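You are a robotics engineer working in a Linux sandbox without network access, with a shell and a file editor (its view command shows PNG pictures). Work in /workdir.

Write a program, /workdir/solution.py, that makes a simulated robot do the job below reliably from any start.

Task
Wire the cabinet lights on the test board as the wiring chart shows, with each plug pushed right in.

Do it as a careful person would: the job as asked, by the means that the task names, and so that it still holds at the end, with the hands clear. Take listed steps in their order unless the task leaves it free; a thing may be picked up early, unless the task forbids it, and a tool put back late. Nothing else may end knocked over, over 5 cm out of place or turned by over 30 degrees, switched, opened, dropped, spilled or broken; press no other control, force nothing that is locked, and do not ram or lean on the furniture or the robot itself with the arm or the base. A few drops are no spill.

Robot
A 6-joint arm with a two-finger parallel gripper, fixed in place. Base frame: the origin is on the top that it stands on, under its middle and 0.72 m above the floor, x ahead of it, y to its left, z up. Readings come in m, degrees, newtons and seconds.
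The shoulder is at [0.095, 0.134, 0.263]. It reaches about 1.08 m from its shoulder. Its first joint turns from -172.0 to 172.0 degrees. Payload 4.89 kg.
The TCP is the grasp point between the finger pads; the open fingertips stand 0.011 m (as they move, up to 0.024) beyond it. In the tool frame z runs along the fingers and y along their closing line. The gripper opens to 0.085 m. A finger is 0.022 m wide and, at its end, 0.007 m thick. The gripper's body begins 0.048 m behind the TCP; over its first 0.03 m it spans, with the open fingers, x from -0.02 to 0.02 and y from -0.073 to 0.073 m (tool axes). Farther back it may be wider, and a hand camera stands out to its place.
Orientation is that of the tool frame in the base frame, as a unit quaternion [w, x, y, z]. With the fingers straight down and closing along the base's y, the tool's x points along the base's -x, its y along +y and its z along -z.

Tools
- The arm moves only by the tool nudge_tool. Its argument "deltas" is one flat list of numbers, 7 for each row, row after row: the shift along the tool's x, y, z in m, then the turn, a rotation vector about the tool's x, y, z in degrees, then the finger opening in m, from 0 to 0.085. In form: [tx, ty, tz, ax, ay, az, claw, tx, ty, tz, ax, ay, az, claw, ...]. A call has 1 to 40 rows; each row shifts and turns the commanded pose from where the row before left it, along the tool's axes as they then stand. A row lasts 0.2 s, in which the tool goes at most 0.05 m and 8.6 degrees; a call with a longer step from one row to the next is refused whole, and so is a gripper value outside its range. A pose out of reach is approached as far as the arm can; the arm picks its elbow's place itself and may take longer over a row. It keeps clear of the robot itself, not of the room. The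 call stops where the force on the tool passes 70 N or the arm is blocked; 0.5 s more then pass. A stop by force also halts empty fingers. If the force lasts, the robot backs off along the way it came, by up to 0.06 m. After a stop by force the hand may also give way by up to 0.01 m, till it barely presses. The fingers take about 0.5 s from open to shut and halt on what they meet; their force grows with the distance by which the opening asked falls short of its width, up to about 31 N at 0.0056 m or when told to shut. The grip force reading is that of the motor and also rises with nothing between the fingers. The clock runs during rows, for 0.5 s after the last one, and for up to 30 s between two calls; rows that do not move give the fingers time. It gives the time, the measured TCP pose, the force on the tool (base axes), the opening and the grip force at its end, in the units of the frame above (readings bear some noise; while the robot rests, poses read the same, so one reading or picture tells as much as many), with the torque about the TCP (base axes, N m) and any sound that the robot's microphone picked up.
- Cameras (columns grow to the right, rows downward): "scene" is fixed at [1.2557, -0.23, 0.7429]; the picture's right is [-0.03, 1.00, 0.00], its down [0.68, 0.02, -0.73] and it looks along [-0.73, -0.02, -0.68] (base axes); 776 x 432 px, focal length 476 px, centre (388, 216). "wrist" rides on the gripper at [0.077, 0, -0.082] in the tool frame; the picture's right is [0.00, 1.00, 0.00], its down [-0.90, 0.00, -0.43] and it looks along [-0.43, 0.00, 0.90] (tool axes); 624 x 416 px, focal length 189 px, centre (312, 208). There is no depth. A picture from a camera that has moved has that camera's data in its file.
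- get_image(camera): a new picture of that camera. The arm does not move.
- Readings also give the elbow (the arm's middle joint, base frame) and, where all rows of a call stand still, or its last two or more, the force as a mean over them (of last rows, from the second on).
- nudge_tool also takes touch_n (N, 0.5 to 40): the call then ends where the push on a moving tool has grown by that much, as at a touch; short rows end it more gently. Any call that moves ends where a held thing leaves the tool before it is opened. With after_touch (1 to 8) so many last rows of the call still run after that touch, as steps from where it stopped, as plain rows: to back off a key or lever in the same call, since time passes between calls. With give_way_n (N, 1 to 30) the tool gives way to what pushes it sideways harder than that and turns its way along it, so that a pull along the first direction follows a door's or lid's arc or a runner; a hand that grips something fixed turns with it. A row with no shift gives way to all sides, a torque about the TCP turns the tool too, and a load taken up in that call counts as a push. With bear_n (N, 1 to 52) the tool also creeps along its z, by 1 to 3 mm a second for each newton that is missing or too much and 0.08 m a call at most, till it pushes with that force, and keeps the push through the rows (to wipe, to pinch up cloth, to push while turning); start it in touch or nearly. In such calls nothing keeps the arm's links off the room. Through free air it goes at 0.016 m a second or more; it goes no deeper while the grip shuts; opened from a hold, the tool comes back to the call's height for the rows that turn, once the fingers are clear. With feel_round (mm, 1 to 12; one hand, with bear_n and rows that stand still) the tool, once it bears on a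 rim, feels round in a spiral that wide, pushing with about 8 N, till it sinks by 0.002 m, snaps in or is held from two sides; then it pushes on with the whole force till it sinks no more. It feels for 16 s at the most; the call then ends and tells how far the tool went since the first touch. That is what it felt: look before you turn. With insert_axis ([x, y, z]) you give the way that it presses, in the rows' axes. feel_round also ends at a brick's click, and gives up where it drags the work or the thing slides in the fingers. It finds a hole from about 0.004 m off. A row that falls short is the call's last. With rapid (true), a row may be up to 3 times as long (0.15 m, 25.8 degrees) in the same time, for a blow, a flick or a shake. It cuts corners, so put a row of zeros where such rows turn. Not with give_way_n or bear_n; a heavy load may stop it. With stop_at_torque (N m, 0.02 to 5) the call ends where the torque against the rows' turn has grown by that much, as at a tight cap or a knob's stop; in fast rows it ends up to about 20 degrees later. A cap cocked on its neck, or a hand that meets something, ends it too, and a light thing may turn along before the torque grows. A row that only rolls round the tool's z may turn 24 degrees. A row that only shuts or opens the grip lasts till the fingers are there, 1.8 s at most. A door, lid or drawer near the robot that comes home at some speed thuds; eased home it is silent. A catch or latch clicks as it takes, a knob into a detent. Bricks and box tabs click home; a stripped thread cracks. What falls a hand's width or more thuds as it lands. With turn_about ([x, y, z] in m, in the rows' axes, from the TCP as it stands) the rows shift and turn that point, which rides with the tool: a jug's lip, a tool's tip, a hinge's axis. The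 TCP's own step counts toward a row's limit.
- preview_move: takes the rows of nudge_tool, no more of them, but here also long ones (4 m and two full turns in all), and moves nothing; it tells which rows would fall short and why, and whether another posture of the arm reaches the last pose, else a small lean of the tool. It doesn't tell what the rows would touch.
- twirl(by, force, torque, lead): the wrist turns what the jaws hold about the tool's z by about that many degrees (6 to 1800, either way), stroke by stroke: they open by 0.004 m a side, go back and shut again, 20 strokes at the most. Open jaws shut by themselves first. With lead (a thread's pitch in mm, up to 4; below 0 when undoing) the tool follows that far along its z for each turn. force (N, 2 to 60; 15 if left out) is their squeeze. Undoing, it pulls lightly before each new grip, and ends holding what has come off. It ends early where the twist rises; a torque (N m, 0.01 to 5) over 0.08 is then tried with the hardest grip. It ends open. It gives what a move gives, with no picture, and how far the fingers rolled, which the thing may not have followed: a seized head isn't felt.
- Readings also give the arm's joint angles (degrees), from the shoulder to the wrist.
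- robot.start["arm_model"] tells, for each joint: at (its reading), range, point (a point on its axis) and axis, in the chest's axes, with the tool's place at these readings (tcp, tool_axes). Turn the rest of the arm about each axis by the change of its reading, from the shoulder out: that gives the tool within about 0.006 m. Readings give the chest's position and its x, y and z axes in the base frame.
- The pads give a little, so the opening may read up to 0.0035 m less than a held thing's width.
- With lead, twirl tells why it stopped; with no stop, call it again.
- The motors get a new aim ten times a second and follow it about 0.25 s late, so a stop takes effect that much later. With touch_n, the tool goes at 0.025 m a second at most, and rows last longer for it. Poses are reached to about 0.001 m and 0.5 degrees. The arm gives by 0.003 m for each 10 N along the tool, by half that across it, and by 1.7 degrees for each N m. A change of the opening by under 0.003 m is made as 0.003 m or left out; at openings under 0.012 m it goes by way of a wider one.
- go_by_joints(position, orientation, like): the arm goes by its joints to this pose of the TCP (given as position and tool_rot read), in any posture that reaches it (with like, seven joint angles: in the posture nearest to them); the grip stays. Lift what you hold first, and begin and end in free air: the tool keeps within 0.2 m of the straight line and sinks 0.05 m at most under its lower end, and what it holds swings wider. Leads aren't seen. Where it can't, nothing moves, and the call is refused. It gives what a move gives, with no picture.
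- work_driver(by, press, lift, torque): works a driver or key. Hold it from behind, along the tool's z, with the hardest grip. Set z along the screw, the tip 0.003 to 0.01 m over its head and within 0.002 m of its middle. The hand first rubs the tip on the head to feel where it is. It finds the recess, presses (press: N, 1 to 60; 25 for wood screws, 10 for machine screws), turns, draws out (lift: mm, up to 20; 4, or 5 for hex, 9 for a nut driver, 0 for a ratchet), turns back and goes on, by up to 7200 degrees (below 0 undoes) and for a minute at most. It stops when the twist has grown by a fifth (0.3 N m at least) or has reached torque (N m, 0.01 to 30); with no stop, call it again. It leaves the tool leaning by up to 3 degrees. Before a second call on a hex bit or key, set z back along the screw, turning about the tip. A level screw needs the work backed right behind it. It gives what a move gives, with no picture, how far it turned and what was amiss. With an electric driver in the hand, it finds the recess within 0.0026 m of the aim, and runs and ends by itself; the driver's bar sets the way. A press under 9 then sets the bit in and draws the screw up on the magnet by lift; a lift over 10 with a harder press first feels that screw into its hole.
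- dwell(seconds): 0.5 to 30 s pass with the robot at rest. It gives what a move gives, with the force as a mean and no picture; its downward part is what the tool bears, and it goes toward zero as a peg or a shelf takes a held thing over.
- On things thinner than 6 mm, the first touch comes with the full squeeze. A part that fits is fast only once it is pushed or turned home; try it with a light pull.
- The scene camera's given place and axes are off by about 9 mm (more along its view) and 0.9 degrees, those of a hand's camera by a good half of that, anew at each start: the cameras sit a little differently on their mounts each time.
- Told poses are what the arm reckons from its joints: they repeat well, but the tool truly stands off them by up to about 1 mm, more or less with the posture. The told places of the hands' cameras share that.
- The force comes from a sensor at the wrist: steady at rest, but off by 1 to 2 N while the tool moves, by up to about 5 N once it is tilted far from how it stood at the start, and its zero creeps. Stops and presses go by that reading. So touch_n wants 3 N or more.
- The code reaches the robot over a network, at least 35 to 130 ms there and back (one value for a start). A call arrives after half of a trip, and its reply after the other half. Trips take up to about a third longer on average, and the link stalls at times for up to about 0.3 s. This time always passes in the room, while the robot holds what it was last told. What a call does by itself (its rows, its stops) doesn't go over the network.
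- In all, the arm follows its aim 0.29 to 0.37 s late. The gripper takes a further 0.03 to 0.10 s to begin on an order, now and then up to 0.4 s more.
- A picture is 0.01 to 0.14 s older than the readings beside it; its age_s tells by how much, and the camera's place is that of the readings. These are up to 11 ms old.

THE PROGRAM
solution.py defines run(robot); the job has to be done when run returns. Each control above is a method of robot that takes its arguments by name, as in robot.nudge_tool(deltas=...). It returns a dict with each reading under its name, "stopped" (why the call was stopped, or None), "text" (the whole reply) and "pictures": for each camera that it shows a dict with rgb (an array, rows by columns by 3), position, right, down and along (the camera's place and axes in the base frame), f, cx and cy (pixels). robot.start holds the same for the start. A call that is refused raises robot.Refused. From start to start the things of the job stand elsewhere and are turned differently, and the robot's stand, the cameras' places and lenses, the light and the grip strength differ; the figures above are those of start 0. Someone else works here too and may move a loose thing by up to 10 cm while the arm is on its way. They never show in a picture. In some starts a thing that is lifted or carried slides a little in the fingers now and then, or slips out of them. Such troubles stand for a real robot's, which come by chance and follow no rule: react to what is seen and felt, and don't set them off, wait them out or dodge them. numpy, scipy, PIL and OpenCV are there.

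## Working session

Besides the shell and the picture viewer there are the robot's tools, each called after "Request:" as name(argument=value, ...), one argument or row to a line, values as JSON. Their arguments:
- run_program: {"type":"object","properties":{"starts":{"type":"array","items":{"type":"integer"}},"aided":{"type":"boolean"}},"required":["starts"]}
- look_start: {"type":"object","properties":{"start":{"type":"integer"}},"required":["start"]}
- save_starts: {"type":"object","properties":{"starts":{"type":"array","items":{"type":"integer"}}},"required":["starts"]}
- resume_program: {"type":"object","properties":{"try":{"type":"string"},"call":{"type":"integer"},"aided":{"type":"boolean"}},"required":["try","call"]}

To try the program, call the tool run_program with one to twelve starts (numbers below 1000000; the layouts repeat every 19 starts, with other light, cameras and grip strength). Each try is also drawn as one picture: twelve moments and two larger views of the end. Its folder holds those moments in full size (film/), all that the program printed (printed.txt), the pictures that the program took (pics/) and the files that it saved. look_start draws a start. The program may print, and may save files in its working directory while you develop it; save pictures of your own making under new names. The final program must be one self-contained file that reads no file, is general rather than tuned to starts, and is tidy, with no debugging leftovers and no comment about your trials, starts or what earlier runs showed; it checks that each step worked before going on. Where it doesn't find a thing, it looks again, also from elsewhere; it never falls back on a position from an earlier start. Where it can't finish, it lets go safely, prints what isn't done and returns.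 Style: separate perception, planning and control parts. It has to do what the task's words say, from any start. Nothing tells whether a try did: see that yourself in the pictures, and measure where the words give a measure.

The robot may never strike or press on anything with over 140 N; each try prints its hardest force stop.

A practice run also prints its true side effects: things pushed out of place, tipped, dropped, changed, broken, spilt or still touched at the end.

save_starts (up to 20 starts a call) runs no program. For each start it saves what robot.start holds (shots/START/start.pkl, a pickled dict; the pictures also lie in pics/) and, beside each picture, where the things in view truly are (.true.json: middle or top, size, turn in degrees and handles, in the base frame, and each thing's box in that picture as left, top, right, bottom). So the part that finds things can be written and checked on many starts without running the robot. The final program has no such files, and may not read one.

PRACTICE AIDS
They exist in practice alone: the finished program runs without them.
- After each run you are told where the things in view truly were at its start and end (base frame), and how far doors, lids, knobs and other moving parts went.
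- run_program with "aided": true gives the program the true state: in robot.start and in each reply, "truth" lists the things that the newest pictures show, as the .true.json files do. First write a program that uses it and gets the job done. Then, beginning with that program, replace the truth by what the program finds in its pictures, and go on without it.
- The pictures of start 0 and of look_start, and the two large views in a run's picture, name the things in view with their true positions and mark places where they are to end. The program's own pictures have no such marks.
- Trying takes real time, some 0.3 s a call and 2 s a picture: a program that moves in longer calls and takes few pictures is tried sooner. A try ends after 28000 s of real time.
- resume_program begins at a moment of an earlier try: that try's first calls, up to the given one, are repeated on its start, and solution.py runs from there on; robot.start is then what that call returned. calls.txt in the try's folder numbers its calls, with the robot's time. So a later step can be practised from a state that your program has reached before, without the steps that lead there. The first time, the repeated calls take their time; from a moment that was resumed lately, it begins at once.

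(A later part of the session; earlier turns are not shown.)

```bash
cd /workdir; cat src/c_leads.py
```

```text
# ======================================================================================
# Perception: plugs and cords
# ======================================================================================

@dataclass(eq=False)
class Plug:
    """The middle of a plug's body; its cord leaves toward yaw, rising by pitch."""
    colour: str
    place: np.ndarray
    yaw: float = 0.0
    pitch: float = 0.0
    socket: Optional[str] = None
    trace: Optional["Trace"] = None

    @classmethod
    def seated(cls, socket, gap=0.0):
        """A plug in a socket, with its body this far from the socket's face."""
        place = np.array([PLUG_HALF_LENGTH + gap, SOCKET_Y[socket], SOCKET_Z])
        return cls(SOCKET_COLOUR[socket], place, socket=socket)

    @property
    def axes(self):
        return Rotation.from_euler("ZY", (self.yaw, -self.pitch)).as_matrix()

    def at(self, points):
        """Board places of points given toward the plug's cord, across it and upward."""
        return self.place + np.asarray(points) @ self.axes.T

    def local(self, places):
        """How far places on the table lie toward the plug's cord and across it."""
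        return (places[..., :2] - self.place[:2]) @ turn_z(self.yaw)[:2, :2]

    def distance(self, other):
        return np.linalg.norm((self.place - other.place)[:2])

    @property
    def raised(self):
        """Whether the plug rests on something or hangs by its cord."""
        return self.place[2] > PLUG_HALF_WIDTH + 0.0028 or abs(self.pitch) > np.radians(5)

    @property
    def tail(self):
        return self.at((PLUG_HALF_LENGTH + RELIEF_LENGTH, 0.0, 0.0))


@dataclass(eq=False)
class Trace:
    """Courses that the first half of a plug's cord may take, with each one's last state."""
    courses: list
    states: np.ndarray
    costs: np.ndarray


@dataclass(eq=False)
class Lead:
    """Two plugs and the course of the cord from the first to the second."""
    plugs: tuple
    cord: np.ndarray
    cost: float
    certainty: float = 0.0

    def seen_from(self, plug):
        """The other plug, and the cord's course toward it."""
        return (self.plugs[1], self.cord) if plug is self.plugs[0] else (self.plugs[0], self.cord[::-1])


def ramp(values, low, high):
    """0 at low, 1 at high, level beyond."""
    return np.clip((values - low) / (high - low), 0.0, 1.0)


def patch(along, across, step=0.002):
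    """Points that cover a range along a plug and, on both its sides, a range across it."""
    half = level_grid((along[0], along[1] + 1e-6), (across[0], across[1] + 1e-6), 0.0, step)
    return np.concatenate([half, half * (1, -1, 1)]).reshape(-1, 3)


class TopView:
    """A wrist picture laid flat on the table, with layers that tell what lies where."""

    def __init__(self, view, middle, reach, step):
        self.view, self.step = view, step
        self.grid = level_grid((max(middle[0] - reach, -0.02), min(middle[0] + reach, 0.37)),
                               (middle[1] - reach, middle[1] + reach), CORD_RADIUS, step)
        self.known = np.float32(view.sees(self.grid, clear_of_hand(view)) & (self.grid[..., 0] > 0.004))
        rgb = view.sample(self.grid)
        ground = np.float32(cv2.medianBlur(np.uint8(rgb), 2 * int(0.022 / step) + 1))
        rgb = cv2.GaussianBlur(rgb, (0, 0), 0.0005 / step)
        red, green, blue = np.moveaxis((rgb + 4) / (ground + 4), -1, 0)
        self.table = cv2.erode(ramp(greenness(ground), 0.05, 0.08), self.disc(0.009))
        self.grey = ramp(greenness(rgb) / np.maximum(greenness(ground), 0.05), 0.8, 0.4) * self.table
        white = np.maximum(ramp(np.minimum(red, blue), 1.05, 1.35), 0.7 * self.grey * ramp(green, 0.6, 0.8))
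        black = np.maximum(ramp(green, 0.7, 0.4), self.grey * ramp(green, 0.8, 0.6))
        black = cv2.morphologyEx(black, cv2.MORPH_CLOSE, self.disc(0.001))
        self.bodies = self._by_colour(white, black, ramp(blue / red, 1.25, 1.75))
        self.cords = self._by_colour(white, ramp(green, 0.88, 0.6), ramp(blue / red, 1.08, 1.4))

    def _by_colour(self, white, black, blue):
        return {"white": white * (1 - blue) * self.known, "black": black * (1 - blue) * self.known,
                "blue": blue * self.known}

    def disc(self, radius):
        return cv2.getStructuringElement(cv2.MORPH_ELLIPSE, (2 * round(radius / self.step) + 1,) * 2)

    def flat(self, points):
        """Where points appear on the table."""
        return self.view.along_sight(points, CORD_RADIUS)[..., :2]

    def raised(self, courses, height):
        """The true places of courses that sink from a height to the table."""
        sunk = ramp(np.arange(courses.shape[1]), 0, 24)
        rise = (height - CORD_RADIUS) * (1 + np.cos(np.pi * sunk)) / 2
        return np.float32(courses + (self.view.place[:2] - courses) * rise[:, None] / self.view.place[2])

    def read(self, layer, places, outside=0.0):
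        """A layer's values at places on the table."""
        cells = np.moveaxis((places - self.grid[0, 0, :2]) / self.step, -1, 0)
        return ndimage.map_coordinates(layer, cells, order=1, cval=outside)


PLUG_SURROUNDS = (
    (0.5, patch((0.014, 0.022), (0.001, 0.001))),
    (0.2, patch((0.024, 0.030), (0.0, 0.0))),
    (-0.3, patch((0.020, 0.028), (0.007, 0.009))),
    (-0.4, patch((-0.023, -0.019), (0.004, 0.008))),
    (-0.2, patch((-0.032, -0.026), (0.001, 0.003))),
)


def find_plugs(top):
    """The plugs that lie on the table in a top view, the clearest first."""
    yaws = np.radians(np.arange(0, 360, 7.5))
    turns = np.array([turn_z(yaw).T for yaw in yaws])
    every = (slice(None, None, round(0.002 / top.step)),) * 2
    hits = []
    for colour, layer in top.bodies.items():
        crossing = np.maximum.reduce([other for other in top.bodies.values() if other is not layer])
        crossing = cv2.dilate(crossing - cv2.morphologyEx(crossing, cv2.MORPH_OPEN, top.disc(0.004)), top.disc(0.002))
        bridged = np.minimum(cv2.morphologyEx(layer, cv2.MORPH_CLOSE, top.disc(0.004)), crossing)
        core = cv2.erode(np.maximum(layer, bridged), top.disc(0.004)) * top.table
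        places = top.view.along_sight(top.grid[every][core[every] > 0.4], PLUG_HALF_WIDTH)

        def cover(values, points):
            return top.read(values, top.flat(places[:, None, None] + points @ turns)).mean(-1)

        body = cover(ramp(core, 0.2, 0.7), patch((-0.008, 0.008), (0.001, 0.001)))
        score = body + sum(weight * cover(top.cords[colour] if weight > 0 else layer, points)
                           for weight, points in PLUG_SURROUNDS)
        hits += [(row.max(), Plug(colour, place, wrap(yaws[row.argmax()])))
                 for place, row in zip(places, score * (body > 0.55)) if row.max() > 0.9]
    plugs = []
    for score, plug in sorted(hits, key=lambda hit: -hit[0]):
        if not any((abs(other.local(plug.place)) < (0.026, 0.010)).all() for other in plugs):
            plugs.append(plug)
            #DBG plug.score = score
    return plugs


def outline_distances(plug, camera, places):
    """How far outside a plug (below 0: inside) a camera sees the places: outside its lit
    parts, and outside all of it, with the sides that may lie in shade."""
    eye, rays = (camera - plug.place) @ plug.axes, (places - camera) @ plug.axes

    def box(height, start, end, half_width, taper=0.0, rounding=0.0015):
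        along, across = (eye[:2] + rays[:, :2] * (height - eye[2]) / rays[:, 2:]).T
        over = np.stack([abs(along - (start + end) / 2) - (end - start) / 2,
                         abs(across) - half_width + taper * (along - start)]) + rounding
        return np.hypot(*np.maximum(over, 0)) + np.minimum(over.max(0), 0) - rounding

    end, shoulder = PLUG_HALF_LENGTH, PLUG_HALF_WIDTH - 0.001
    lit = np.minimum.reduce([box(shoulder, -end, end, PLUG_HALF_WIDTH),
                             box(0.0, end - 0.002, end + RELIEF_LENGTH + 0.003, 0.0042, taper=0.15),
                             box(0.0, -end - PIN_LENGTH[plug.colour], 0.0, PIN_RADIUS[plug.colour])])
    return np.array([lit, np.minimum(lit, box(-shoulder, -end, end, PLUG_HALF_WIDTH))])


def fit_plug(tops, guess):
    """The plug's pose that best explains its outline in the views, and the misfit left.

    The plug is taken to lie flat on the table unless the views clearly show it raised."""
    def posed(values):
        return Plug(guess.colour, values[:3], values[3], values[4])

    samples = []
    for top in tops:
        near = abs(guess.local(top.grid - top.view.along_sight(guess.place, CORD_RADIUS) + guess.place))
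        near = (near < (0.036, 0.016)).all(-1) & (top.known > 0)
        samples.append((top.view.place, top.grid[near], np.maximum(top.bodies[guess.colour], top.grey)[near]))

    def errors(values, leeway):
        (_, _, z, _, pitch, swell), parts = values, []
        for camera, places, solid in samples:
            least, most = 0.5 - 0.5 * np.tanh((outline_distances(posed(values), camera, places) - swell) / 0.0008)
            parts += [np.maximum(least - solid, 0), 0.7 * np.maximum(solid - most, 0)]
        rise = z - PLUG_HALF_WIDTH
        sunk = max(PLUG_HALF_LENGTH * abs(pitch) - rise - 0.001, 0.0)
        return np.concatenate(parts + [(rise / 0.002 / leeway, pitch / 0.1 / leeway, swell / 0.0003, sunk / 0.0001)])

    values = [*guess.place, guess.yaw, guess.pitch, 0.0]
    for leeway in (1.0, 0.005):
        values = least_squares(errors, values, x_scale=(0.001, 0.001, 0.001, 0.05, 0.05, 0.001),
                               max_nfev=30, args=(leeway,)).x
        plug = posed(values)
        #DBG if leeway == 1.0: free = (round(values[2] * 1000, 1), round(np.degrees(values[4]), 1))
        if plug.raised:
            break
    gaps = np.concatenate([1 - solid[outline_distances(plug, camera, places)[0] < 0]
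                           for camera, places, solid in samples] + [[1.0]])
    #DBG plug.free = free
    return plug, gaps.mean()


def cord_toll(top, colour, plugs):
    """What it costs a cord of this colour to pass each place of a top view."""
    own = top.cords[colour].copy()
    hidden = np.maximum.reduce([1 - top.known] + [0.9 * layer for layer in top.bodies.values()])
    for plug in plugs:
        corners = top.flat(plug.at([(u, v, 0) for u, v in PLUG_OUTLINE]))
        cv2.fillPoly(own, [np.int32((corners - top.grid[0, 0, :2])[:, ::-1] / top.step)], 0.0)
    toll = 3.0 * np.minimum(ramp(own, 0.7, 0.0), 1 - 0.85 * hidden)
    return toll + 0.3 * (1 - cv2.GaussianBlur(own, (0, 0), 0.001 / top.step))


def trace_cord(top, plug, toll):
    """Follows the first half of a plug's cord by a beam search that favours smooth courses."""
    stride, beam = 0.004, 700
    bends = np.radians([-12, -6, -3, 0, 3, 6, 12])
    side, turn = (a.ravel() for a in np.meshgrid(np.linspace(-3, 3, 7), np.linspace(-3, 3, 7)))
    places = top.flat(plug.tail) + 0.001 * side[:, None] * heading(plug.yaw + np.pi / 2)
    angles, curves, costs = plug.yaw + 0.12 * turn, 0 * turn, 0.1 * (side ** 2 + turn ** 2)
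    courses, fronts = places[:, None], []
    for length in np.arange(stride, CORD_LENGTH / 2 + 0.018, stride):
        parent, change = np.repeat(np.arange(len(costs)), len(bends)), np.tile(bends, len(costs))
        curves = curves[parent] + change
        angles = angles[parent] + curves
        move = stride * heading(angles - curves / 2)
        places = places[parent] + move
        costs = costs[parent] + 2.0 * curves ** 2 + 25.0 * change ** 2
        costs += (top.read(toll, places, 0.8) + top.read(toll, places - move / 2, 0.8)) / 2
        order = np.argsort(costs)
        cells = np.round(np.c_[places / 0.002, angles / 0.13])[order] @ (4e6, 2e3, 1)
        keep = order[np.sort(np.unique(cells, return_index=True)[1])[:beam]]
        places, angles, curves, costs = places[keep], angles[keep], curves[keep], costs[keep]
        courses = np.concatenate([courses[parent[keep]], places[:, None]], 1)
        if length > CORD_LENGTH / 2 - 0.026:
            surplus = np.full(len(keep), length - CORD_LENGTH / 2)
            fronts.append((top.raised(courses, plug.tail[2]), np.c_[places / 0.003, heading(angles) / 0.3, surplus / 0.009], costs))
    courses, states, costs = zip(*fronts)
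    return Trace([course for front in courses for course in front], np.concatenate(states), np.concatenate(costs))


def join(first, second):
    """The cheapest lead of the right length whose halves start at these plugs, or None."""
    a, b = first.trace, second.trace
    if first.colour != second.colour or first.distance(second) > CORD_LENGTH + 0.05:
        return None
    tree = cKDTree(np.c_[b.states * (1, 1, -1, -1, -1), np.sqrt(b.costs)])
    gap, partner = tree.query(np.c_[a.states, 0 * a.costs], distance_upper_bound=np.sqrt(2 * UNPAIRED))
    costs = gap ** 2 + a.costs
    best = costs.argmin()
    if costs[best] > 2 * UNPAIRED:
        return None
    return Lead((first, second), np.concatenate([a.courses[best], b.courses[partner[best]][-2::-1]]), costs[best])


def pair_up(plugs, known_pairs):
    """The leads that explain the plugs best, each with its lead over the best rival reading."""
    leads = {pair: lead for pair in itertools.combinations(plugs, 2) if (lead := join(*pair))}
    for pair, lead in leads.items():
        lead.cost += pair[0].distance(pair[1]) / 0.025
        lead.cost -= 5.0 * any(all(min(plug.distance(old) for plug in pair) < 0.02 for old in known)
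                               for known in known_pairs)

    def readings(rest):
        if not rest:
            yield 0.0, ()
            return
        yield from ((cost + UNPAIRED, chosen) for cost, chosen in readings(rest[1:]))
        for mate in rest[1:]:
            if lead := leads.get((rest[0], mate)):
                for cost, chosen in readings([plug for plug in rest[1:] if plug is not mate]):
                    yield cost + lead.cost, (lead, *chosen)

    best = []
    for colour in PIN_LENGTH:
        own = [plug for plug in plugs if plug.colour == colour]
        ranked = sorted(readings(own), key=lambda reading: reading[0])
        for lead in ranked[0][1]:
            lead.certainty = next(cost for cost, chosen in ranked if lead not in chosen) - ranked[0][0]
            best.append(lead)
        left = [plug for plug in own if not any(plug in lead.plugs for lead in best)]
        if len(left) == 2 and len(own) == 2 * sum(row[0] == colour for row in CHART):
            halves = [plug.trace.courses[plug.trace.costs.argmin()] for plug in left]
            best.append(Lead(tuple(left), np.concatenate([halves[0], halves[1][::-1]]), 2 * UNPAIRED))
    return best


class Bench:
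    """What is known of the plugs and leads, kept up to date from pictures taken above them."""

    FIELD = 0.21

    def __init__(self):
        self.plugs, self.leads = [], []

    @property
    def loose(self):
        return [plug for plug in self.plugs if not plug.socket]

    @property
    def seated(self):
        return {plug.socket: plug for plug in self.plugs if plug.socket}

    def lead_of(self, plug):
        return next((lead for lead in self.leads if plug in lead.plugs), None)

    def seat(self, plug, socket):
        """Notes that a plug now sits in a socket."""
        plug.place, plug.yaw, plug.socket, plug.trace = Plug.seated(socket).place, 0.0, socket, None

    def forget(self, plug):
        """Notes that a plug is no longer where it was."""
        self.plugs.remove(plug)
        self.leads = [lead for lead in self.leads if plug not in lead.plugs]

    def update(self, view):
        """Replaces what was known of the strip of the table under a camera."""
        def aside(plug):
            return abs(plug.place[1] - view.place[1])

        top = TopView(view, view.place, 0.36, 0.001)
        seated = [plug for plug in self.seated.values() if aside(plug) < self.FIELD or not plug.trace]
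        found = [plug for plug in find_plugs(top) if aside(plug) < self.FIELD + 0.01
                 and not any(np.linalg.norm(top.flat(plug.place) - top.flat(other.place)) < 0.016
                             for other in self.seated.values())]
        kept = [old for old in self.loose
                if aside(old) > self.FIELD and all(old.distance(plug) > 0.012 for plug in found)]
        tolls = {colour: cord_toll(top, colour, found + seated) for colour in top.cords}
        for plug in found + seated:
            plug.trace = trace_cord(top, plug, tolls[plug.colour])
        self.plugs = list(self.seated.values()) + kept + found
        self.leads = pair_up(self.plugs, [lead.plugs for lead in self.leads])
        #DBG self.top = top


def socket_gap(view, socket):
    """How far a plug stands out of a socket, seen from right above; None if none is in it."""
    step, y = 0.0002, SOCKET_Y[socket]
    grid = level_grid((0.016, 0.040), (y - 0.007, y + 0.007), SOCKET_Z + PLUG_HALF_WIDTH, step)
    rgb, x, across = view.sample(grid), grid[:, 0, 0], grid[0, :, 1] - y
    body = rgb[x < 0.021][:, abs(across) < 0.003].mean((0, 1))
    if greenness(body) > np.median(greenness(rgb[x > 0.03][:, abs(across) > 0.005])) - 0.04:
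        return None
    edges = []
    for side in (-1, 1):
        shoulder = rgb[:, abs(side * across - 0.0045) < 0.0006].mean(1)
        change = np.linalg.norm(ndimage.gaussian_filter1d(shoulder, 0.0005 / step, 0, order=1), axis=1)
        steep, _ = ndimage.label(change > 0.6 * change.max())
        edges.append(np.average(x, weights=change * (steep == 1)))
    return np.mean(edges) - SEATED_SHOULDER[SOCKET_COLOUR[socket]]
```

```bash
cd /workdir; cat src/d_plan.py src/e_arm.py
```

```text
# ======================================================================================
# Planning
# ======================================================================================

CARRY_HEIGHT = 0.042
LEANS_AND_ROLLS = np.radians([(20, 0), (10, 0), (30, 0), (0, 0), (38, 0)] + [
    (lean, side * roll) for roll in (7, 13, 19, 25) for lean in (15, 0) for side in (1, -1)])


@dataclass
class Move:
    """Bring a plug to a socket or, without a socket, back to the table."""
    cost: float
    plug: Plug
    socket: Optional[str]


@dataclass
class Grip:
    """Where the hand takes a plug, and how the plug then sits in it."""
    hand: Hand
    lean: float
    hold: np.ndarray

    @classmethod
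    def on(cls, plug, lean, roll, floor):
        """The fingers stay behind the plug's front and above floor."""
        hand = Hand(plug.place, plug.yaw, lean - plug.pitch, roll)
        tip = np.array([0.0055 - PLUG_HALF_LENGTH + FINGER_HALF_WIDTH * np.cos(lean), 0.0,
                        0.0015 - PLUG_HALF_WIDTH + FINGER_HALF_WIDTH * np.sin(lean)])
        hand = hand.stepped(*tip @ Hand(tip, 0.0, lean).axes - (0.0, 0.0, FINGER_REACH))
        slope = hand.axes[2]
        lowest = (hand.place[2] + FINGER_REACH * slope[2]
                  - abs(slope[:2]) @ (FINGER_HALF_WIDTH, OPENING / 2 + FINGER_THICKNESS))
        hand = hand.stepped(z=max(floor - lowest, 0.0) / slope[2])
        rolled_up = PLUG_HALF_WIDTH * (abs(np.sin(roll)) + np.cos(roll) - 1)
        return cls(hand, lean, (plug.place - hand.place) @ hand.axes - (0.0, 0.0, rolled_up))

    def taken_at(self, hand):
        """The grip as it comes out if the fingers shut at this pose instead."""
        shift = (hand.place - self.hand.place) @ self.hand.axes
        return Grip(hand, self.lean, self.hold - shift * (1, 0, 1))

    def placing(self, place, yaw=0.0):
        """The hand's pose with the plug level and its middle at this place."""
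        return Hand(place, yaw, self.lean).stepped(*-self.hold)

    def plug_place(self, hand):
        return hand.stepped(*self.hold).place


def way_to(grip, place):
    """The hand's poses from a grip over the other things and down to a place for the plug."""
    above = grip.placing((*place[:2], CARRY_HEIGHT))
    return [grip.hand.at_height(max(above.place[2], grip.hand.place[2] + 0.012)), above, grip.placing(place)]


def before_socket(socket, gap):
    """The place of a plug's middle with its pin's tip this far before a socket."""
    return Plug.seated(socket, PIN_LENGTH[SOCKET_COLOUR[socket]] + gap).place


def body_points(plug):
    return plug.at(patch((-0.020, 0.020), (0.0, 0.0), 0.004).tolist()
                   + patch((-0.012, 0.012), (0.005, 0.005), 0.004).tolist())[:, :2]


def surroundings(bench, plug, own_stretch=0.04):
    """Points on the other plugs, and on all cords but the stretch next to this plug."""
    bodies = [body_points(other) for other in bench.plugs if other is not plug]
    cords = [lead.cord for lead in bench.leads if plug not in lead.plugs]
    if lead := bench.lead_of(plug):
        cords.append(lead.seen_from(plug)[1][round(own_stretch / 0.004):])
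    return (np.concatenate(part + [np.empty((0, 2))]) for part in (bodies, cords))


def crowding(bench, plug, pose=None):
    """What is in the fingers' way at a plug: "plug", "cord across", "cord beside" or None."""
    bodies, cords = (abs((pose or plug).local(points) - (0.002, 0.0)) for points in surroundings(bench, plug))
    span = OPENING / 2 + FINGER_THICKNESS
    if (bodies < (FINGER_HALF_WIDTH + 0.002, span + 0.001)).all(1).any():
        return "plug"
    if (cords < (FINGER_HALF_WIDTH + 0.003, PLUG_HALF_WIDTH)).all(1).any():
        return "cord across"
    if (cords < (FINGER_HALF_WIDTH + 0.005, span + 0.004)).all(1).any():
        return "cord beside"
    return None


def hanging_loop(sockets):
    """About the course that a cord takes between two sockets."""
    y, other_y = (SOCKET_Y[socket] for socket in sockets)
    start, part = 2 * PLUG_HALF_LENGTH + RELIEF_LENGTH, np.linspace(0, 1, 60)[:, None]
    reach = start + (CORD_LENGTH - 0.45 * abs(y - other_y)) / 1.55
    corners = np.array([(start, y), (reach, y), (reach, other_y), (start, other_y)])
    return sum(weight * part ** k * (1 - part) ** (3 - k) * corners[k] for k, weight in enumerate((1, 3, 3, 1)))


def untwisted(lead):
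    """A lead's plugs in the order along the board that leaves its cord without a twist."""
    first, second = lead.plugs
    steps = np.diff(lead.cord[::3], axis=0)
    angles = np.unwrap(np.r_[first.yaw, np.arctan2(steps[:, 1], steps[:, 0]), second.yaw + np.pi])
    return (first, second) if angles[-1] - second.yaw > 0 else (second, first)


def possible_moves(bench):
    """The moves that bring the wiring nearer to the chart, each with how risky it is."""
    hindrance = {"plug": 12.0, "cord across": 9.0, "cord beside": 1.0, None: 0.0}
    seated = bench.seated
    for lead in bench.leads:
        for plug, other in (lead.plugs, lead.plugs[::-1]):
            goal = PARTNER.get(other.socket)
            if goal and goal not in seated and not plug.socket:
                yield Move(hindrance[crowding(bench, plug)] - 6.0, plug, goal)
            if goal and plug.socket != goal and (plug.socket or goal in seated) and lead.certainty > 20:
                yield Move(20.0, plug if plug.socket else other, None)
    for colour in PIN_LENGTH:
        leads = [lead for lead in bench.leads
                 if all(plug.colour == colour and not plug.socket for plug in lead.plugs)]
        links = [sorted(ends, key=SOCKET_Y.get) for shade, *ends in CHART
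                 if shade == colour and not seated.keys() & ends]
        if not leads or not links:
            continue
        apart = np.subtract.outer([sum(plug.place[1] for plug in lead.plugs) for lead in leads],
                                  [sum(map(SOCKET_Y.get, ends)) for ends in links])
        for i, k in zip(*linear_sum_assignment(apart ** 2)):
            lead, sockets = leads[i], links[k]
            loop, plugs = hanging_loop(sockets), untwisted(lead)
            covered = sum(ramp(cdist(loop, body_points(plug)).min(), 0.025, 0.008)
                          for plug in bench.loose if plug not in plugs)
            for side, plug, other, socket in zip((-1, 1), plugs, plugs[::-1], sockets):
                room = side * (SOCKET_Y[socket] - other.place[1])
                yield Move(hindrance[crowding(bench, plug)] + 0.4 * hindrance[crowding(bench, other)]
                           + 3.0 * covered + 3.0 * ramp(room, 0.06, 0.01) + 4.0 * (lead.certainty < 10),
                           plug, socket)


def free_spot(bench, plug):
    """A place near a plug's own where it can be laid down clear of everything else."""
    spots = level_grid((0.07, 0.2), (plug.place[1] - 0.06, plug.place[1] + 0.06), PLUG_HALF_WIDTH, 0.01)
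    spots = spots.reshape(-1, 3)
    others = np.concatenate([*surroundings(bench, plug, 0.15), [(1.0, 0.0)]])
    room = np.minimum(cdist(spots[:, :2], others).min(1), 0.035)
    return spots[(room - 0.1 * np.linalg.norm(spots - plug.place, axis=1)).argmax()]


def out_of_the_way(places):
    """How far places lie outside the part of the table where plugs are easy to take."""
    return np.linalg.norm(places - np.clip(places, (0.05, -0.43), (0.19, 0.32)), axis=-1)


def plan_tug(bench, plug):
    """A free bit of a plug's cord, its direction, and the way to draw it to free the plug."""
    cord = plug.trace.courses[plug.trace.costs.argmin()]
    others = np.concatenate([*surroundings(bench, plug, 0.15), [(1.0, 0.0)]])
    picks = np.arange(3, 26)
    room = np.minimum(cdist(cord[picks], others).min(1), 0.02)
    best = picks[(room - 0.0002 * picks - 0.1 * out_of_the_way(cord[picks])).argmax()]
    along = cord[best + 2] - cord[best - 2]
    yaw, turns = np.arctan2(along[1], along[0]), np.radians(np.arange(-180, 180, 30))
    ways = 0.04 * heading(yaw + turns)
    return cord[best], yaw, ways[(abs(turns) + 80 * out_of_the_way(plug.place[:2] + ways)).argmin()]

# ======================================================================================
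# Control: the arm
# ======================================================================================

class Arm:
    """Moves the hand through poses given in the board frame, and takes its pictures."""

    STEP, TURN, ROWS = 0.045, np.radians(8.2), 40

    def __init__(self, robot):
        self.robot, self.frame, self.mount = robot, Frame(), np.zeros(6)
        self.reading = robot.start
        self.opening = min(self.reading["width"], 0.085)
        self.aim = self._measured()
        model = robot.start["arm_model"]
        self.pivot = np.add(self.reading["chest position"], model["point"][0])[:2]
        self.side_offset = np.subtract(model["tcp"], model["point"][0]) @ model["axis"][1]
        self.heard = ""

    def _measured(self):
        w, x, y, z = self.reading["tool_rot"]
        return np.array(self.reading["position"]), Rotation.from_quat([x, y, z, w]).as_matrix()

    @property
    def pose(self):
        """Where the hand is."""
        return Hand.from_axes(*self.frame.from_base(*self._measured()))

    @property
    def target(self):
        """Where the hand was last told to be."""
        return Hand.from_axes(*self.frame.from_base(*self.aim))

    @property
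    def force(self):
        return turn_z(-self.frame.yaw) @ self.reading["ft_force"]

    @property
    def width(self):
        return self.reading["width"]

    def wrist_angle(self, hand):
        """The last joint's angle with the hand upright at this place and yaw."""
        x, y = self.frame.to_base(hand.place, np.eye(3))[0][:2] - self.pivot
        swing = np.arctan2(y, x) - np.arcsin(min(self.side_offset / np.hypot(x, y), 1.0))
        return wrap(swing - self.frame.yaw - hand.yaw)

    def drawn_in(self, hand, radius):
        """The pose moved toward the arm's first joint, if it is farther from it than radius."""
        outward = hand.place[:2] - self.frame.from_base((*self.pivot, 0.0), np.eye(3))[0][:2]
        return hand.shifted(*outward * min(radius / np.linalg.norm(outward) - 1, 0.0))

    def _rows(self, legs, longest_turn=TURN):
        """Rows along the legs (hand, opening, longest step), and the aim that each leaves."""
        start, (place, axes), rows, aims = self.target, self.aim, [], []
        for goal, opening, step in legs:
            turn = wrap(goal.yaw - start.yaw)
            wrist_turn = self.wrist_angle(goal) - self.wrist_angle(start)
            turn += 2 * np.pi * np.round((-wrist_turn - turn) / (2 * np.pi))
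            shift = goal.place - start.place
            turns = np.array([turn, goal.lean - start.lean, goal.roll - start.roll])
            count = int(max(np.linalg.norm(shift) / step, np.linalg.norm(turns) / longest_turn)) + 1
            for part in np.arange(1, count + 1) / count:
                hand = Hand(start.place + part * shift, *(start.yaw, start.lean, start.roll) + part * turns)
                new_place, new_axes = self.frame.to_base(hand.place, hand.axes)
                spin = Rotation.from_matrix(axes.T @ new_axes).as_rotvec()
                spin *= min(1.0, 1.04 * longest_turn / (np.linalg.norm(spin) + 1e-9))
                rows.append([*(axes.T @ (new_place - place)), *np.degrees(spin), opening])
                place, axes = new_place, axes @ Rotation.from_rotvec(spin).as_matrix()
                aims.append((place, axes))
            start = goal
        return rows, aims

    def leg(self, hand, opening=None, step=STEP):
        return hand, self.opening if opening is None else opening, step

    def follow(self, *legs, pressing=False, **options):
        """Runs the legs; tells whether the hand got to their end."""
        rows, aims = self._rows(legs)
        for first in range(0, len(rows), self.ROWS):
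            part = rows[first:first + self.ROWS]
            self.reading = self.robot.nudge_tool(deltas=[float(v) for row in part for v in row], **options)
            self.aim, self.opening = aims[first + len(part) - 1], part[-1][6]
            self.heard += str(self.reading.get("heard", ""))
            #DBG dbg_move(self)
            place, axes = self._measured()
            off = place - self.aim[0]
            twist = Rotation.from_matrix(self.aim[1].T @ axes).as_rotvec()
            astray = np.linalg.norm(off) > 0.004 or np.linalg.norm(twist) > np.radians(2)
            if self.reading["stopped"] or (astray and not pressing):
                self.aim = place, axes
                return False
            if not pressing:
                self.aim = self.aim[0] + 0.4 * off, self.aim[1] @ Rotation.from_rotvec(0.3 * twist).as_matrix()
        return True

    def move(self, hand, opening=None, step=STEP, **options):
        return self.follow(self.leg(hand, opening, step), **options)

    def go(self, *hands, opening=None):
        """Moves through the poses and settles at the last."""
        return self.follow(*(self.leg(hand, opening) for hand in hands + hands[-1:]))

    def grasp(self, opening):
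        """Shuts or opens the fingers where the hand is."""
        return self.move(self.target, opening, pressing=True)

    def reaches(self, hands):
        """Whether the arm could go through these poses from where it is."""
        rows, _ = self._rows([self.leg(hand, step=0.2) for hand in hands], np.radians(40))
        reply = self.robot.preview_move(deltas=[float(v) for row in rows for v in row])
        return "fall short" not in reply["text"]

    def picture(self, camera="wrist"):
        picture = self.robot.get_image(camera=camera)["pictures"][camera]
        #DBG dbg_picture(self, picture, camera)
        return picture

    def view(self):
        return View(self.picture(), self.frame, self.mount)
```

```bash
cd /workdir; cat src/f_skills.py
```

```text
# ======================================================================================
# Control: handling plugs
# ======================================================================================

class Hands:
    """Takes plugs, pushes them into sockets and lays them down."""

    SEARCH = 0.003 * np.array([(0, 0), (0, -1), (0, 1), (-1, 0), (1, 0), (0, -2), (0, 2),
                               (-1, -1), (1, -1), (-1, 1), (1, 1)])
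    STIFFNESS, HARDEST_PUSH = 3300.0, 55.0

    def __init__(self, arm):
        self.arm, self.offsets = arm, {}

    def holds_plug(self):
        return self.arm.opening == 0 and 0.008 < self.arm.width < 0.014

    def choose_grip(self, plug, goal, floor):
        """The best grip with which the arm can bring a plug to a place, or None."""
        for lean, roll in LEANS_AND_ROLLS:
            grip = Grip.on(plug, lean, roll, floor)
            end = grip.placing(goal).shifted(x=-0.03)
            if self.arm.reaches([grip.hand.stepped(z=-0.04), grip.hand.stepped(z=0.003),
                                 *way_to(grip, goal), end, end.stepped(z=-0.04)]):
                return grip
        return None

    def take(self, grip):
        """Shuts the fingers on a plug, a little higher if they land on something.

        Gives the grip as it came out, or None with the hand open and up again."""
        arm = self.arm
        if arm.go(grip.hand.stepped(z=-0.04), grip.hand.stepped(z=-0.016), opening=OPENING):
            if not arm.move(grip.hand, step=0.005, touch_n=5):
                arm.move(arm.pose.stepped(z=-0.001))
            if np.linalg.norm(arm.pose.place - grip.hand.place) < 0.004:
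                arm.grasp(0.0)
                if self.holds_plug():
                    return grip.taken_at(arm.pose)
        self.let_go()
        return None

    def relax(self):
        """Takes the load off the hand where it is."""
        arm = self.arm
        arm.follow(arm.leg(arm.pose, step=0.004), arm.leg(arm.pose), pressing=True)

    def let_go(self):
        arm = self.arm
        arm.grasp(OPENING)
        arm.move(arm.target.stepped(z=-0.04))

    def carry(self, grip, place):
        """Brings the held plug to a place; tells whether it is still held there."""
        return self.arm.go(*way_to(grip, place)) and self.holds_plug()

    def lay_down(self, grip, spot):
        """Puts the held plug on the table, or just lets go if none is held."""
        arm = self.arm
        if self.holds_plug():
            above = grip.placing((*spot[:2], CARRY_HEIGHT))
            arm.go(arm.target.at_height(above.place[2]), above, above.shifted(z=-0.015))
        self.put_down()

    def put_down(self):
        """Lowers a held plug till it touches something, and lets go."""
        if self.holds_plug():
            self.arm.move(self.arm.target.at_height(FINGER_REACH + 0.003), step=0.005, touch_n=4)
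        self.let_go()

    def socket_offset(self, socket):
        """How far a socket is expected off its nominal place, going by those already filled."""
        weights = {other: np.exp(-abs(SOCKET_Y[other] - SOCKET_Y[socket]) / 0.15) for other in self.offsets}
        total = sum(weight * self.offsets[other] for other, weight in weights.items())
        return total / (sum(weights.values()) + 0.5) + np.zeros(3)

    def insert(self, grip, socket):
        """Finds the socket with the held plug, pushes the plug in and lets go of it."""
        arm = self.arm
        for aside in self.SEARCH:
            mouth = before_socket(socket, 0.0) + self.socket_offset(socket) + (0.0, *aside)
            arm.follow(arm.leg(grip.placing(mouth).shifted(x=0.004), step=0.01),
                       arm.leg(grip.placing(mouth).shifted(x=0.003)))
            outcome = self.push(grip, mouth[0], PIN_LENGTH[SOCKET_COLOUR[socket]])
            #DBG dbg('push', socket, aside, outcome)
            if outcome == "in":
                self.relax()
                offset = grip.plug_place(arm.pose) - Plug.seated(socket).place
                if np.linalg.norm(offset) < 0.0025:
                    self.offsets[socket] = offset
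                #DBG dbg('offset', socket, np.round(offset * 1000, 1))
                self.let_go()
                return True
            if not self.holds_plug():
                return False
            self.draw_back(grip, mouth[0] + (0.004 if outcome == "missed" else 0.012))
            if outcome == "jammed":
                break
        return False

    def advance(self, step):
        """Pushes the held plug a step toward the board; tells whether it is still held."""
        arm = self.arm
        return arm.move(arm.target.shifted(x=-step), step=0.002, pressing=True) and self.holds_plug()

    def push(self, grip, mouth, pin_length):
        """Pushes in short steps till the plug is "in", has "missed" the hole or is "jammed"."""
        arm, depth, step, firm = self.arm, -0.003, 0.008, np.inf
        arm.heard, idle = "", arm.force[0]
        while self.advance(step):
            last, depth = depth, mouth - grip.plug_place(arm.pose)[0]
            force, still = arm.force[0] - idle, depth - last < 0.0005
            if "snap" in arm.heard:
                if still and force > firm:
                    break
                firm, step = min(firm, force + 4.0), 0.0025
            elif (depth < 0.001 and force > 9) or (depth < 0.004 and force > 20 and still):
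                return "missed"
            else:
                step = 0.0035
            step = min(step, (self.HARDEST_PUSH - force) / self.STIFFNESS)
            if step < 0.001 or depth > pin_length + 0.004:
                break
        return "in" if "snap" in arm.heard else "jammed"

    def press_home(self, grip, force):
        """Takes a plug that stands a little out of its socket and presses it in."""
        arm, grip = self.arm, self.take(grip)
        if grip:
            idle = arm.force[0]
            while (self.advance(0.003) and arm.force[0] - idle < force
                   and grip.plug_place(arm.pose)[0] > PLUG_HALF_LENGTH - 0.004):
                pass
            self.relax()
            self.let_go()

    def draw_back(self, grip, x):
        """Pulls the held plug straight back till its middle is at x."""
        arm = self.arm
        for _ in range(4):
            short = x - grip.plug_place(arm.pose)[0]
            if short < 0.0015:
                break
            goal = arm.pose.place[0] + min(short, 0.012) + max(-arm.force[0], 0.0) / self.STIFFNESS
            arm.move(arm.target.shifted(x=goal - arm.target.place[0]), step=0.004, pressing=True)

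    def tug(self, point, yaw, way):
        """Pinches a cord on the table and draws it along the table."""
        arm, above = self.arm, Hand((*point, FINGER_REACH + 0.012), yaw)
        if arm.go(above.shifted(z=0.04), above, opening=0.016):
            arm.move(above.shifted(z=-0.014), step=0.003, touch_n=4)
            arm.move(arm.pose.shifted(z=0.001))
            arm.grasp(0.0)
            raised = arm.target.shifted(z=0.002)
            arm.follow(arm.leg(raised), arm.leg(raised.shifted(*way), step=0.005), touch_n=6)
        self.let_go()
```

```bash
cd /workdir; cat src/g_job.py src/z_dbg.py
```

```text
# ======================================================================================
# The job
# ======================================================================================

class Job:
    """Looks, chooses the next move, makes it, and looks again, till the chart is met."""

    SWEEPS = ((0.24, -0.03, -0.3), (-0.4, -0.17, 0.08, 0.33), (0.18, -0.1, -0.35))

    def __init__(self, robot):
        self.arm, self.bench = Arm(robot), Bench()
        self.hands = Hands(self.arm)
        self.sweeps = itertools.cycle(self.SWEEPS)
        self.setbacks, self.leans = [], {}

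    def rise(self, height):
        """Goes up and outward alike, which keeps the upper arm from swinging back."""
        arm = self.arm
        up = max(height - arm.pose.place[2], 0.0)
        outward = heading(np.radians(arm.reading["joint angles"][0]) - arm.frame.yaw)
        arm.move(arm.drawn_in(arm.target.shifted(*up * outward, up), 0.8))

    def find_board(self):
        """Finds the board roughly from afar, then exactly, along with the wrist camera's seat."""
        arm, scene = self.arm, self.arm.reading["pictures"]["scene"]
        self.rise(0.3)
        rough = spot_board(scene) or spot_board(arm.picture("scene"))
        if not rough:
            x, y, _ = View(scene).on_level(np.array([(scene["cx"], scene["cy"])]), 0.0)[0]
            rough = Frame(x, y, arm.pose.yaw)
        for attempt in range(3):
            arm.frame = rough
            arm.go(arm.target.at_height(max(arm.target.place[2], 0.3)),
                   arm.drawn_in(Hand((0.04, 0.05 * attempt, 0.3)), 0.8), opening=OPENING)
            seen = spot_board(arm.picture(), from_hand=True) or spot_board(arm.picture("scene"))
            if seen:
                rough = arm.frame = seen
                if self.measure_board(0.125 + 0.015 * attempt):
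                    return True
        return False

    def measure_board(self, height):
        def camera_over(y, yaw=0.0):
            return arm.drawn_in(Hand((*(-0.035, y) + CAMERA_ON_HAND[0] * heading(yaw), height), yaw), 0.89)

        arm, pictures = self.arm, []
        turned = min((camera_over(0.02 * s, s * np.pi / 2) for s in (-1, 1)),
                     key=lambda hand: abs(arm.wrist_angle(hand)))
        for hand in (turned, camera_over(-0.22), camera_over(0.0), camera_over(0.23)):
            arm.go(hand)
            pictures.append(arm.picture())
        mount = fit_mount(pictures, arm.frame)
        frame = mount is not None and fit_board(pictures[1:], arm.frame, mount)
        #DBG dbg('board', frame, mount)
        if frame:
            arm.frame, arm.mount = frame, mount
        return bool(frame)

    def glance(self, y, height=0.183):
        """Looks at the strip of the table round y."""
        arm = self.arm
        arm.go(arm.target.at_height(max(arm.target.place[2], 0.09)),
               arm.drawn_in(Hand((0.172, np.clip(y, -0.4, 0.33), height)), 0.895), opening=OPENING)
        self.bench.update(arm.view())
        #DBG dbg_bench(self.bench)

    def sweep(self):
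        """Looks at the whole table, from other places each time."""
        stations = next(self.sweeps)
        for y in sorted(stations, reverse=bool(self.arm.pose.place[1] > 0)):
            self.glance(y)

    def look_closely(self, plug, lean):
        """A plug's exact pose from two close views, or None if it no longer lies there."""
        arm, tops = self.arm, []
        middle = arm.drawn_in(Grip.on(plug, lean, 0.0, 0.0).hand.stepped(x=-0.06, z=-0.07), 0.85)
        hands = sorted((middle.stepped(y=side) for side in (-0.05, 0.05)),
                       key=lambda hand: np.linalg.norm(hand.place - arm.pose.place))
        for hand in hands:
            arm.go(hand, opening=OPENING)
            tops.append(TopView(arm.view(), plug.place, 0.07, 0.0005))
            #DBG dbg_tag('close', plug.colour, plug.place, plug.yaw)
        guesses = [found for top in tops for found in find_plugs(top)
                   if found.colour == plug.colour and found.distance(plug) < 0.015]
        fits = [fit_plug(tops, guess) for guess in guesses]
        pose, misfit = min(fits, key=lambda fit: fit[1], default=(None, 1.0))
        #DBG dbg('close', [(np.round(p.place * 1000, 1).tolist(), round(np.degrees(p.yaw), 1), round(np.degrees(p.pitch), 1), round(m, 3), p.free) for p, m in fits[:1]])
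        return pose if misfit < 0.25 else None

    def gap_at(self, socket):
        """How far the plug stands out of a socket, or None if there is none."""
        arm = self.arm
        camera = Hand((0.0, SOCKET_Y[socket], 0.18), lean=self.leans[socket])
        arm.go(camera.stepped(*-CAMERA_ON_HAND), opening=OPENING)
        gap = socket_gap(arm.view(), socket)
        #DBG dbg_tag('seat', socket, 20); dbg('gap', socket, gap and round(gap * 1000, 2))
        return gap

    def secure(self, socket):
        """Checks that a plug is right in, and presses it if not; tells whether it is in."""
        gap = self.gap_at(socket)
        for force in (32.0, 45.0):
            if gap is not None and gap > SEATED_TOLERANCE:
                self.hands.press_home(Grip.on(Plug.seated(socket, gap), self.leans[socket], 0.0, 0.0), force)
                gap = self.gap_at(socket)
        if gap is not None and gap < 2 * SEATED_TOLERANCE:
            return True
        if gap is None:
            self.bench.forget(self.bench.seated[socket])
        else:
            self.unplug(self.bench.seated[socket], gap)
        return False

    def setbacks_of(self, plug):
        return sum(plug.distance(earlier) < 0.01 for earlier in self.setbacks)

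    def plug_in(self, plug, socket):
        """Tries to bring a loose plug home in a socket."""
        bench, hands = self.bench, self.hands
        goal = before_socket(socket, 0.008) + hands.socket_offset(socket)
        grip = hands.choose_grip(plug, goal, 0.0015)
        pose = grip and self.look_closely(plug, grip.lean)
        if grip and not pose and self.setbacks_of(plug) < 2:
            return False
        crowd = pose and crowding(bench, plug, pose)
        #DBG dbg('crowd', crowd, pose and pose.raised, grip and np.degrees([grip.lean, grip.hand.roll]))
        if not pose or (crowd in ("plug", "cord across") and not pose.raised) or self.setbacks_of(plug) > 1:
            hands.tug(*plan_tug(bench, plug))
            return False
        grip = hands.take(Grip.on(pose, grip.lean, grip.hand.roll, 0.004 if crowd else 0.0015))
        if not grip:
            return False
        if not (hands.carry(grip, goal) and hands.insert(grip, socket)):
            hands.lay_down(grip, free_spot(bench, plug))
            return False
        bench.seat(plug, socket)
        self.leans[socket] = grip.lean
        return self.secure(socket)

    def unplug(self, plug, gap=0.0):
        """Takes a plug out of its socket and lays it on the table."""
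        grip = self.hands.take(Grip.on(Plug.seated(plug.socket, gap), self.leans[plug.socket], 0.0, 0.0))
        if grip:
            self.hands.draw_back(grip, before_socket(plug.socket, 0.01)[0])
            self.hands.lay_down(grip, free_spot(self.bench, plug))
        self.bench.forget(plug)

    def next_move(self):
        def cost(move):
            travel = abs(move.plug.place[1] - self.arm.pose.place[1])
            return move.cost + 2.0 * travel + 4.0 * self.setbacks_of(move.plug)

        return min(possible_moves(self.bench), key=cost, default=None)

    def make(self, move):
        """Makes a move and looks at what came of it."""
        #DBG dbg('MOVE', round(move.cost, 1), move.plug.colour, move.plug.place.round(3), round(np.degrees(move.plug.yaw)), move.socket)
        plug, lead = move.plug, self.bench.lead_of(move.plug)
        involved = [end.place[1] for end in lead.plugs] + [SOCKET_Y.get(move.socket, plug.place[1])]
        if not move.socket:
            self.unplug(plug)
        elif not self.plug_in(plug, move.socket):
            self.setbacks.append(plug)
        self.glance((min(involved) + max(involved)) / 2)

    def wire(self):
        """Works till every plug has been seen right in its socket, or the attempts are spent."""
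        bench = self.bench
        for _ in range(60):
            if len(bench.plugs) != len(SOCKET_Y):
                self.sweep()
            if move := self.next_move():
                self.make(move)
            elif len(bench.seated) < len(SOCKET_Y):
                self.sweep()
            elif all(map(self.secure, sorted(SOCKET_Y, key=SOCKET_Y.get, reverse=bool(self.arm.pose.place[1] > 0)))):
                return

    def clear_hands(self):
        arm = self.arm
        if arm.opening == 0:
            self.hands.put_down()
        arm.go(arm.drawn_in(arm.target.at_height(max(arm.target.place[2], 0.16)), 0.85))

    def undone(self):
        return [f"{colour} lead {first} - {second}" for colour, first, second in CHART
                if not {first, second} <= self.bench.seated.keys()]


def run(robot):
    job = Job(robot)
    try:
        if job.find_board():
            job.wire()
        else:
            print("The test board was not found.")
    except robot.Refused as refusal:
        print("The robot refused a move:", refusal)
    finally:
        #DBG dbg_save()
        job.clear_hands()
    undone = job.undone()
    print("Not done: " + "; ".join(undone) if undone else "All leads are plugged in as the chart shows.")


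import pickle as _pickle, time as _time
_LOG=[]; _TXT=open('dbg.txt','w')
def dbg(*a): print(' '.join(map(str,a)).replace('np.float64',''),file=_TXT,flush=True)
def dbg_move(arm):
    m=arm.reading; p=arm.pose; t=arm.target
    extra={k:v for k,v in m.items() if k in ('heard',)}
    dbg('  mv t%.1f'%m['t'],np.round(p.place*1000,1).tolist(),'ylr %.1f %.1f %.1f'%tuple(np.degrees([p.yaw,p.lean,p.roll])),'off',np.round((p.place-t.place)*1000,1).tolist(),'F',np.round(arm.force,1).tolist(),'w',m['width'],m['stopped'] or '',extra or '')
def dbg_picture(arm,picture,camera):
    _LOG.append(dict(pic={k:v for k,v in picture.items()},cam=camera,frame=(arm.frame.x,arm.frame.y,arm.frame.yaw),mount=np.array(arm.mount),read={k:v for k,v in arm.reading.items() if k not in('pictures','text','arm_model')},tag=None))
    dbg('  pic',len(_LOG)-1,camera)
def dbg_tag(*a): _LOG[-1]['tag']=a
def dbg_save():
    for e in _LOG:
        if isinstance(e['pic']['rgb'],np.ndarray) and e['pic']['rgb'].ndim==3: e['pic']['rgb']=cv2.imencode('.png',e['pic']['rgb'])[1].tobytes()
    _pickle.dump(_LOG,open('log.pkl','wb'))
def dbg_bench(b):
    dbg_tag('glance',list(b.seated))
    nm=lambda p: p.socket or '(%.0f,%.0f)'%tuple(p.place[:2]*1000)
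    dbg('bench',len(b.plugs),' | '.join('%s %s-%s %.0f/%.0f'%(l.plugs[0].colour[:3],nm(l.plugs[0]),nm(l.plugs[1]),l.cost,l.certainty) for l in b.leads), 'UNPAIRED %s'%[p.colour+nm(p) for p in b.plugs if not b.lead_of(p)] if 2*len(b.leads)!=len(b.plugs) else '')
```

```bash
cd /workdir; ls runs w; cat w/v4.py; cat w/v3.py; cat w/sum.py; cat build.sh; nproc
```

```text
runs:
002_start3
003_start1
004_start1
005_start1
006_start1
007_start1
008_start19
008_start22
008_start26
009_start20
009_start22
009_start23
009_start24
009_start25
009_start27
009_start28
009_start29
010_start31
010_start32
010_start33
010_start34
010_start35
010_start36
010_start37
010_start40
011_start20
011_start28
012_start28
013_start20
014_start38
014_start41
014_start45
014_start48

w:
_cat.py
a.png
base.py
cal0.py
d1.npy
lib.py
m0.png
m1.png
m1.py
m2.png
m2.py
m3.py
m4.py
mont.py
ortho.py
peak.py
push.py
sum.py
t10.py
t11.py
t3.py
t4.py
t5.py
t6.py
t7.py
t8.py
t9.py
t_arm.py
t_board.py
t_cal.py
t_cal2.py
v1.py
v2.py
v3.py
v4.py
from lib import *
S=module('a_head.py','b_board.py','c_leads.py')
L=load(sys.argv[1]+'/log.pkl'); ims=[]
for k in map(int,sys.argv[2:]):
    e=L[k]; b=S.Bench()
    b.plugs=[S.Plug.seated(s) for s in e['tag'][1]]
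    b.update(S.View(e['pic'],S.Frame(*e['frame']),e['mount']))
    im=draw(b.top,b.plugs,b.leads)[:300,90:-90]; cv2.putText(im,str(k),(5,290),0,0.6,(0,0,0),2); ims.append(im)
    print(k,[(p.colour[:3],np.round(p.place[:2]*1000).astype(int).tolist(),round(p.score,2)) for p in b.loose])
mont(ims,2,scale=1.2)
from lib import *
S=module('a_head.py','b_board.py','c_leads.py')
L=load(sys.argv[1]+'/log.pkl'); ims=[]
for k in map(int,sys.argv[2:]):
    tops=[]
    for e in L[k:k+2]:
        _,colour,place,yaw=e['tag']
        tops.append(S.TopView(S.View(e['pic'],S.Frame(*e['frame']),e['mount']),place,0.07,0.0005))
    plug=S.Plug(colour,place,yaw)
    gs=[f for t in tops for f in S.find_plugs(t) if f.colour==colour and f.distance(plug)<0.015]
    pose,m=min((S.fit_plug(tops,g) for g in gs),key=lambda f:f[1],default=(plug,9))
    print(k,len(gs),pose.place*1000,np.degrees(pose.yaw),m,[t.view.place for t in tops])
    for t in tops:
        im=bgr(t.view.sample(t.grid)); d=S.outline_distance(pose,t.view.place,t.grid.reshape(-1,3)).reshape(t.grid.shape[:2])
        so=cv2.cvtColor(np.uint8(255*np.maximum(t.bodies[colour],t.grey)),cv2.COLOR_GRAY2BGR); so[abs(d)<0.00025]=(0,0,255)
        ims+=[im,so]
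mont(ims,4,scale=1.15)
import sys,re
for d in sys.argv[1:]:
    print('==',d); line=''
    for l in open(d+'/dbg.txt'):
        l=l.strip()
        if l.startswith('MOVE'): print(line); line=re.sub(r'\s+',' ',l[5:])[:70]
        elif l.startswith('close'): 
            m=re.findall(r'-?\d+\.?\d*',l); line+=' | fit z%s p%s m%s free%s,%s'%(m[2],m[4],m[5],m[6],m[7]) if m else ' | NOFIT'
        elif l.startswith('crowd'): line+=' | '+re.sub(r'\s+',' ',l[6:]).replace('None False ','')
        elif l.startswith('push'): line+=' | '+l.split()[-1]
        elif l.startswith('offset'): line+=' '+re.sub(r'\s+',' ',l[l.index('['):])
        elif l.startswith('gap'): line+=' g'+l.split()[-1]
        elif l.startswith('bench'):
            if not l.startswith('bench 14'): line+=' B'+l.split()[1]
            elif 'UNPAIRED' in l: line+=' U'
        elif 'stopped' in l and l.startswith('mv'): line+=' STOP'
        elif l.startswith(('spot','board')): line+=' '+l[:40]
    print(line)
#!/bin/bash
# usage: build.sh dbg|final files...
mode=$1; shift
if [ $mode = dbg ]; then cat "$@" src/z_dbg.py | sed 's/#DBG //' > solution.py
else cat "$@" | grep -v '#DBG ' > solution.py; fi
python3 -m py_compile solution.py
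2
```

```bash
cd /workdir; python3 w/sum.py runs/014_start48 | head -80
```

```text
== runs/014_start48
 spot 0.6789705 0.15499999999997083 0.589 spot 0.7085317 0.14870488054050768 0.592 board Frame(x=(0.14264237045332037), y=( B6 B11
1.5 blue [0.126 0.066 0.006] 15 DIMMER sensor | fit z6.0 p0.0 m0.086 free6.8,0.6 | [20. 0.] | in [-0.1 -0.7 1. ] g-0.25 B13 B13 B13 B15
-6.0 blue [0.1 0.121 0.006] -45 MOTION SENSOR out | fit z6.0 p-0.0 m0.074 free6.6,-0.3 | [20. 0.] | in [-1.1 -0.7 0.7] g0.06 B15
0.0 white [ 0.108 -0.344 0.006] 0 B out | fit z6.0 p0.0 m0.078 free6.5,0.8 | [20. 0.] | in [ 0.5 -0.9 0.7] g0.49
-6.0 white [ 0.092 -0.421 0.006] 38 C in | fit z6.0 p0.0 m0.083 free6.1,2.3 | [30. 0.] | in [ 1.3 -0.8 0.7] g0.89 g0.8 g0.66 B15
0.0 white [0.064 0.195 0.006] 7 DIMMER stove | fit z6.0 p-0.0 m0.097 free7.3,0.4 | [20. 0.] | in [ 0.5 -0.9 0.6] g0.45
-6.0 white [0.053 0.244 0.006] -52 D in | fit z6.0 p0.0 m0.097 free6.9,0.7 | [20. 0.] | in [-1.3 -0.8 0.4] g0.31
0.0 white [0.11 0.318 0.006] -22 D out | fit z6.0 p-0.0 m0.172 free7.7,-0.7 | [20. 0.] | in [ 0.4 -1. 0.3] g0.08
-6.0 white [0.129 0.365 0.006] -67 E in | fit z6.0 p0.0 m0.175 free8.1,0.5 | [20. 0.] | in [-1.7 -0.9 0.5] g0.03
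0.4 white [ 0.127 -0.283 0.006] -22 B in | fit z6.0 p0.0 m0.079 free6.4,1.1 | [20. 0.] | in [ 0.3 -0.7 0.6] g0.7
-5.0 white [ 0.147 -0.222 0.006] -60 A out | fit z6.0 p-0.0 m0.067 free7.1,-0.3 | cord beside False [20. 0.] | in [ 0.2 -0.8 1.2] g0.7
2.8 white [ 0.053 -0.187 0.006] -22 A in | fit z6.0 p-0.0 m0.079 free6.9,0.0 | [20. 0.] | in [ 0. -0.8 0.5] g0.34
-6.0 white [ 0.08 -0.133 0.006] -30 DIMMER sink | fit z6.0 p0.0 m0.088 free6.8,1.0 | [20. 0.] | in [-0.2 -0.7 0.4] g0.3
0.0 black [ 0.124 -0.051 0.006] 30 POWER SUPPLY out | fit z6.0 p-0.0 m0.15 free4.0,-0.5 | [20. 0.] | in [-0.2 -0.7 0.1] g-0.2
-6.0 black [ 0.086 -0.006 0.006] -45 DIMMER power | fit z6.0 p-0.0 m0.133 free4.1,-2.9 | [20. 0.] | in [-0.9 -0.7 0.5] g-0.13 g0.75 g0.63 g0.26 g0.95 g0.84 g0.49 g0.3 g-0.2 g0.28 g0.15 g-0.2 g0.25 g-0.21 g0.4 g-0.1 g-0.05
```

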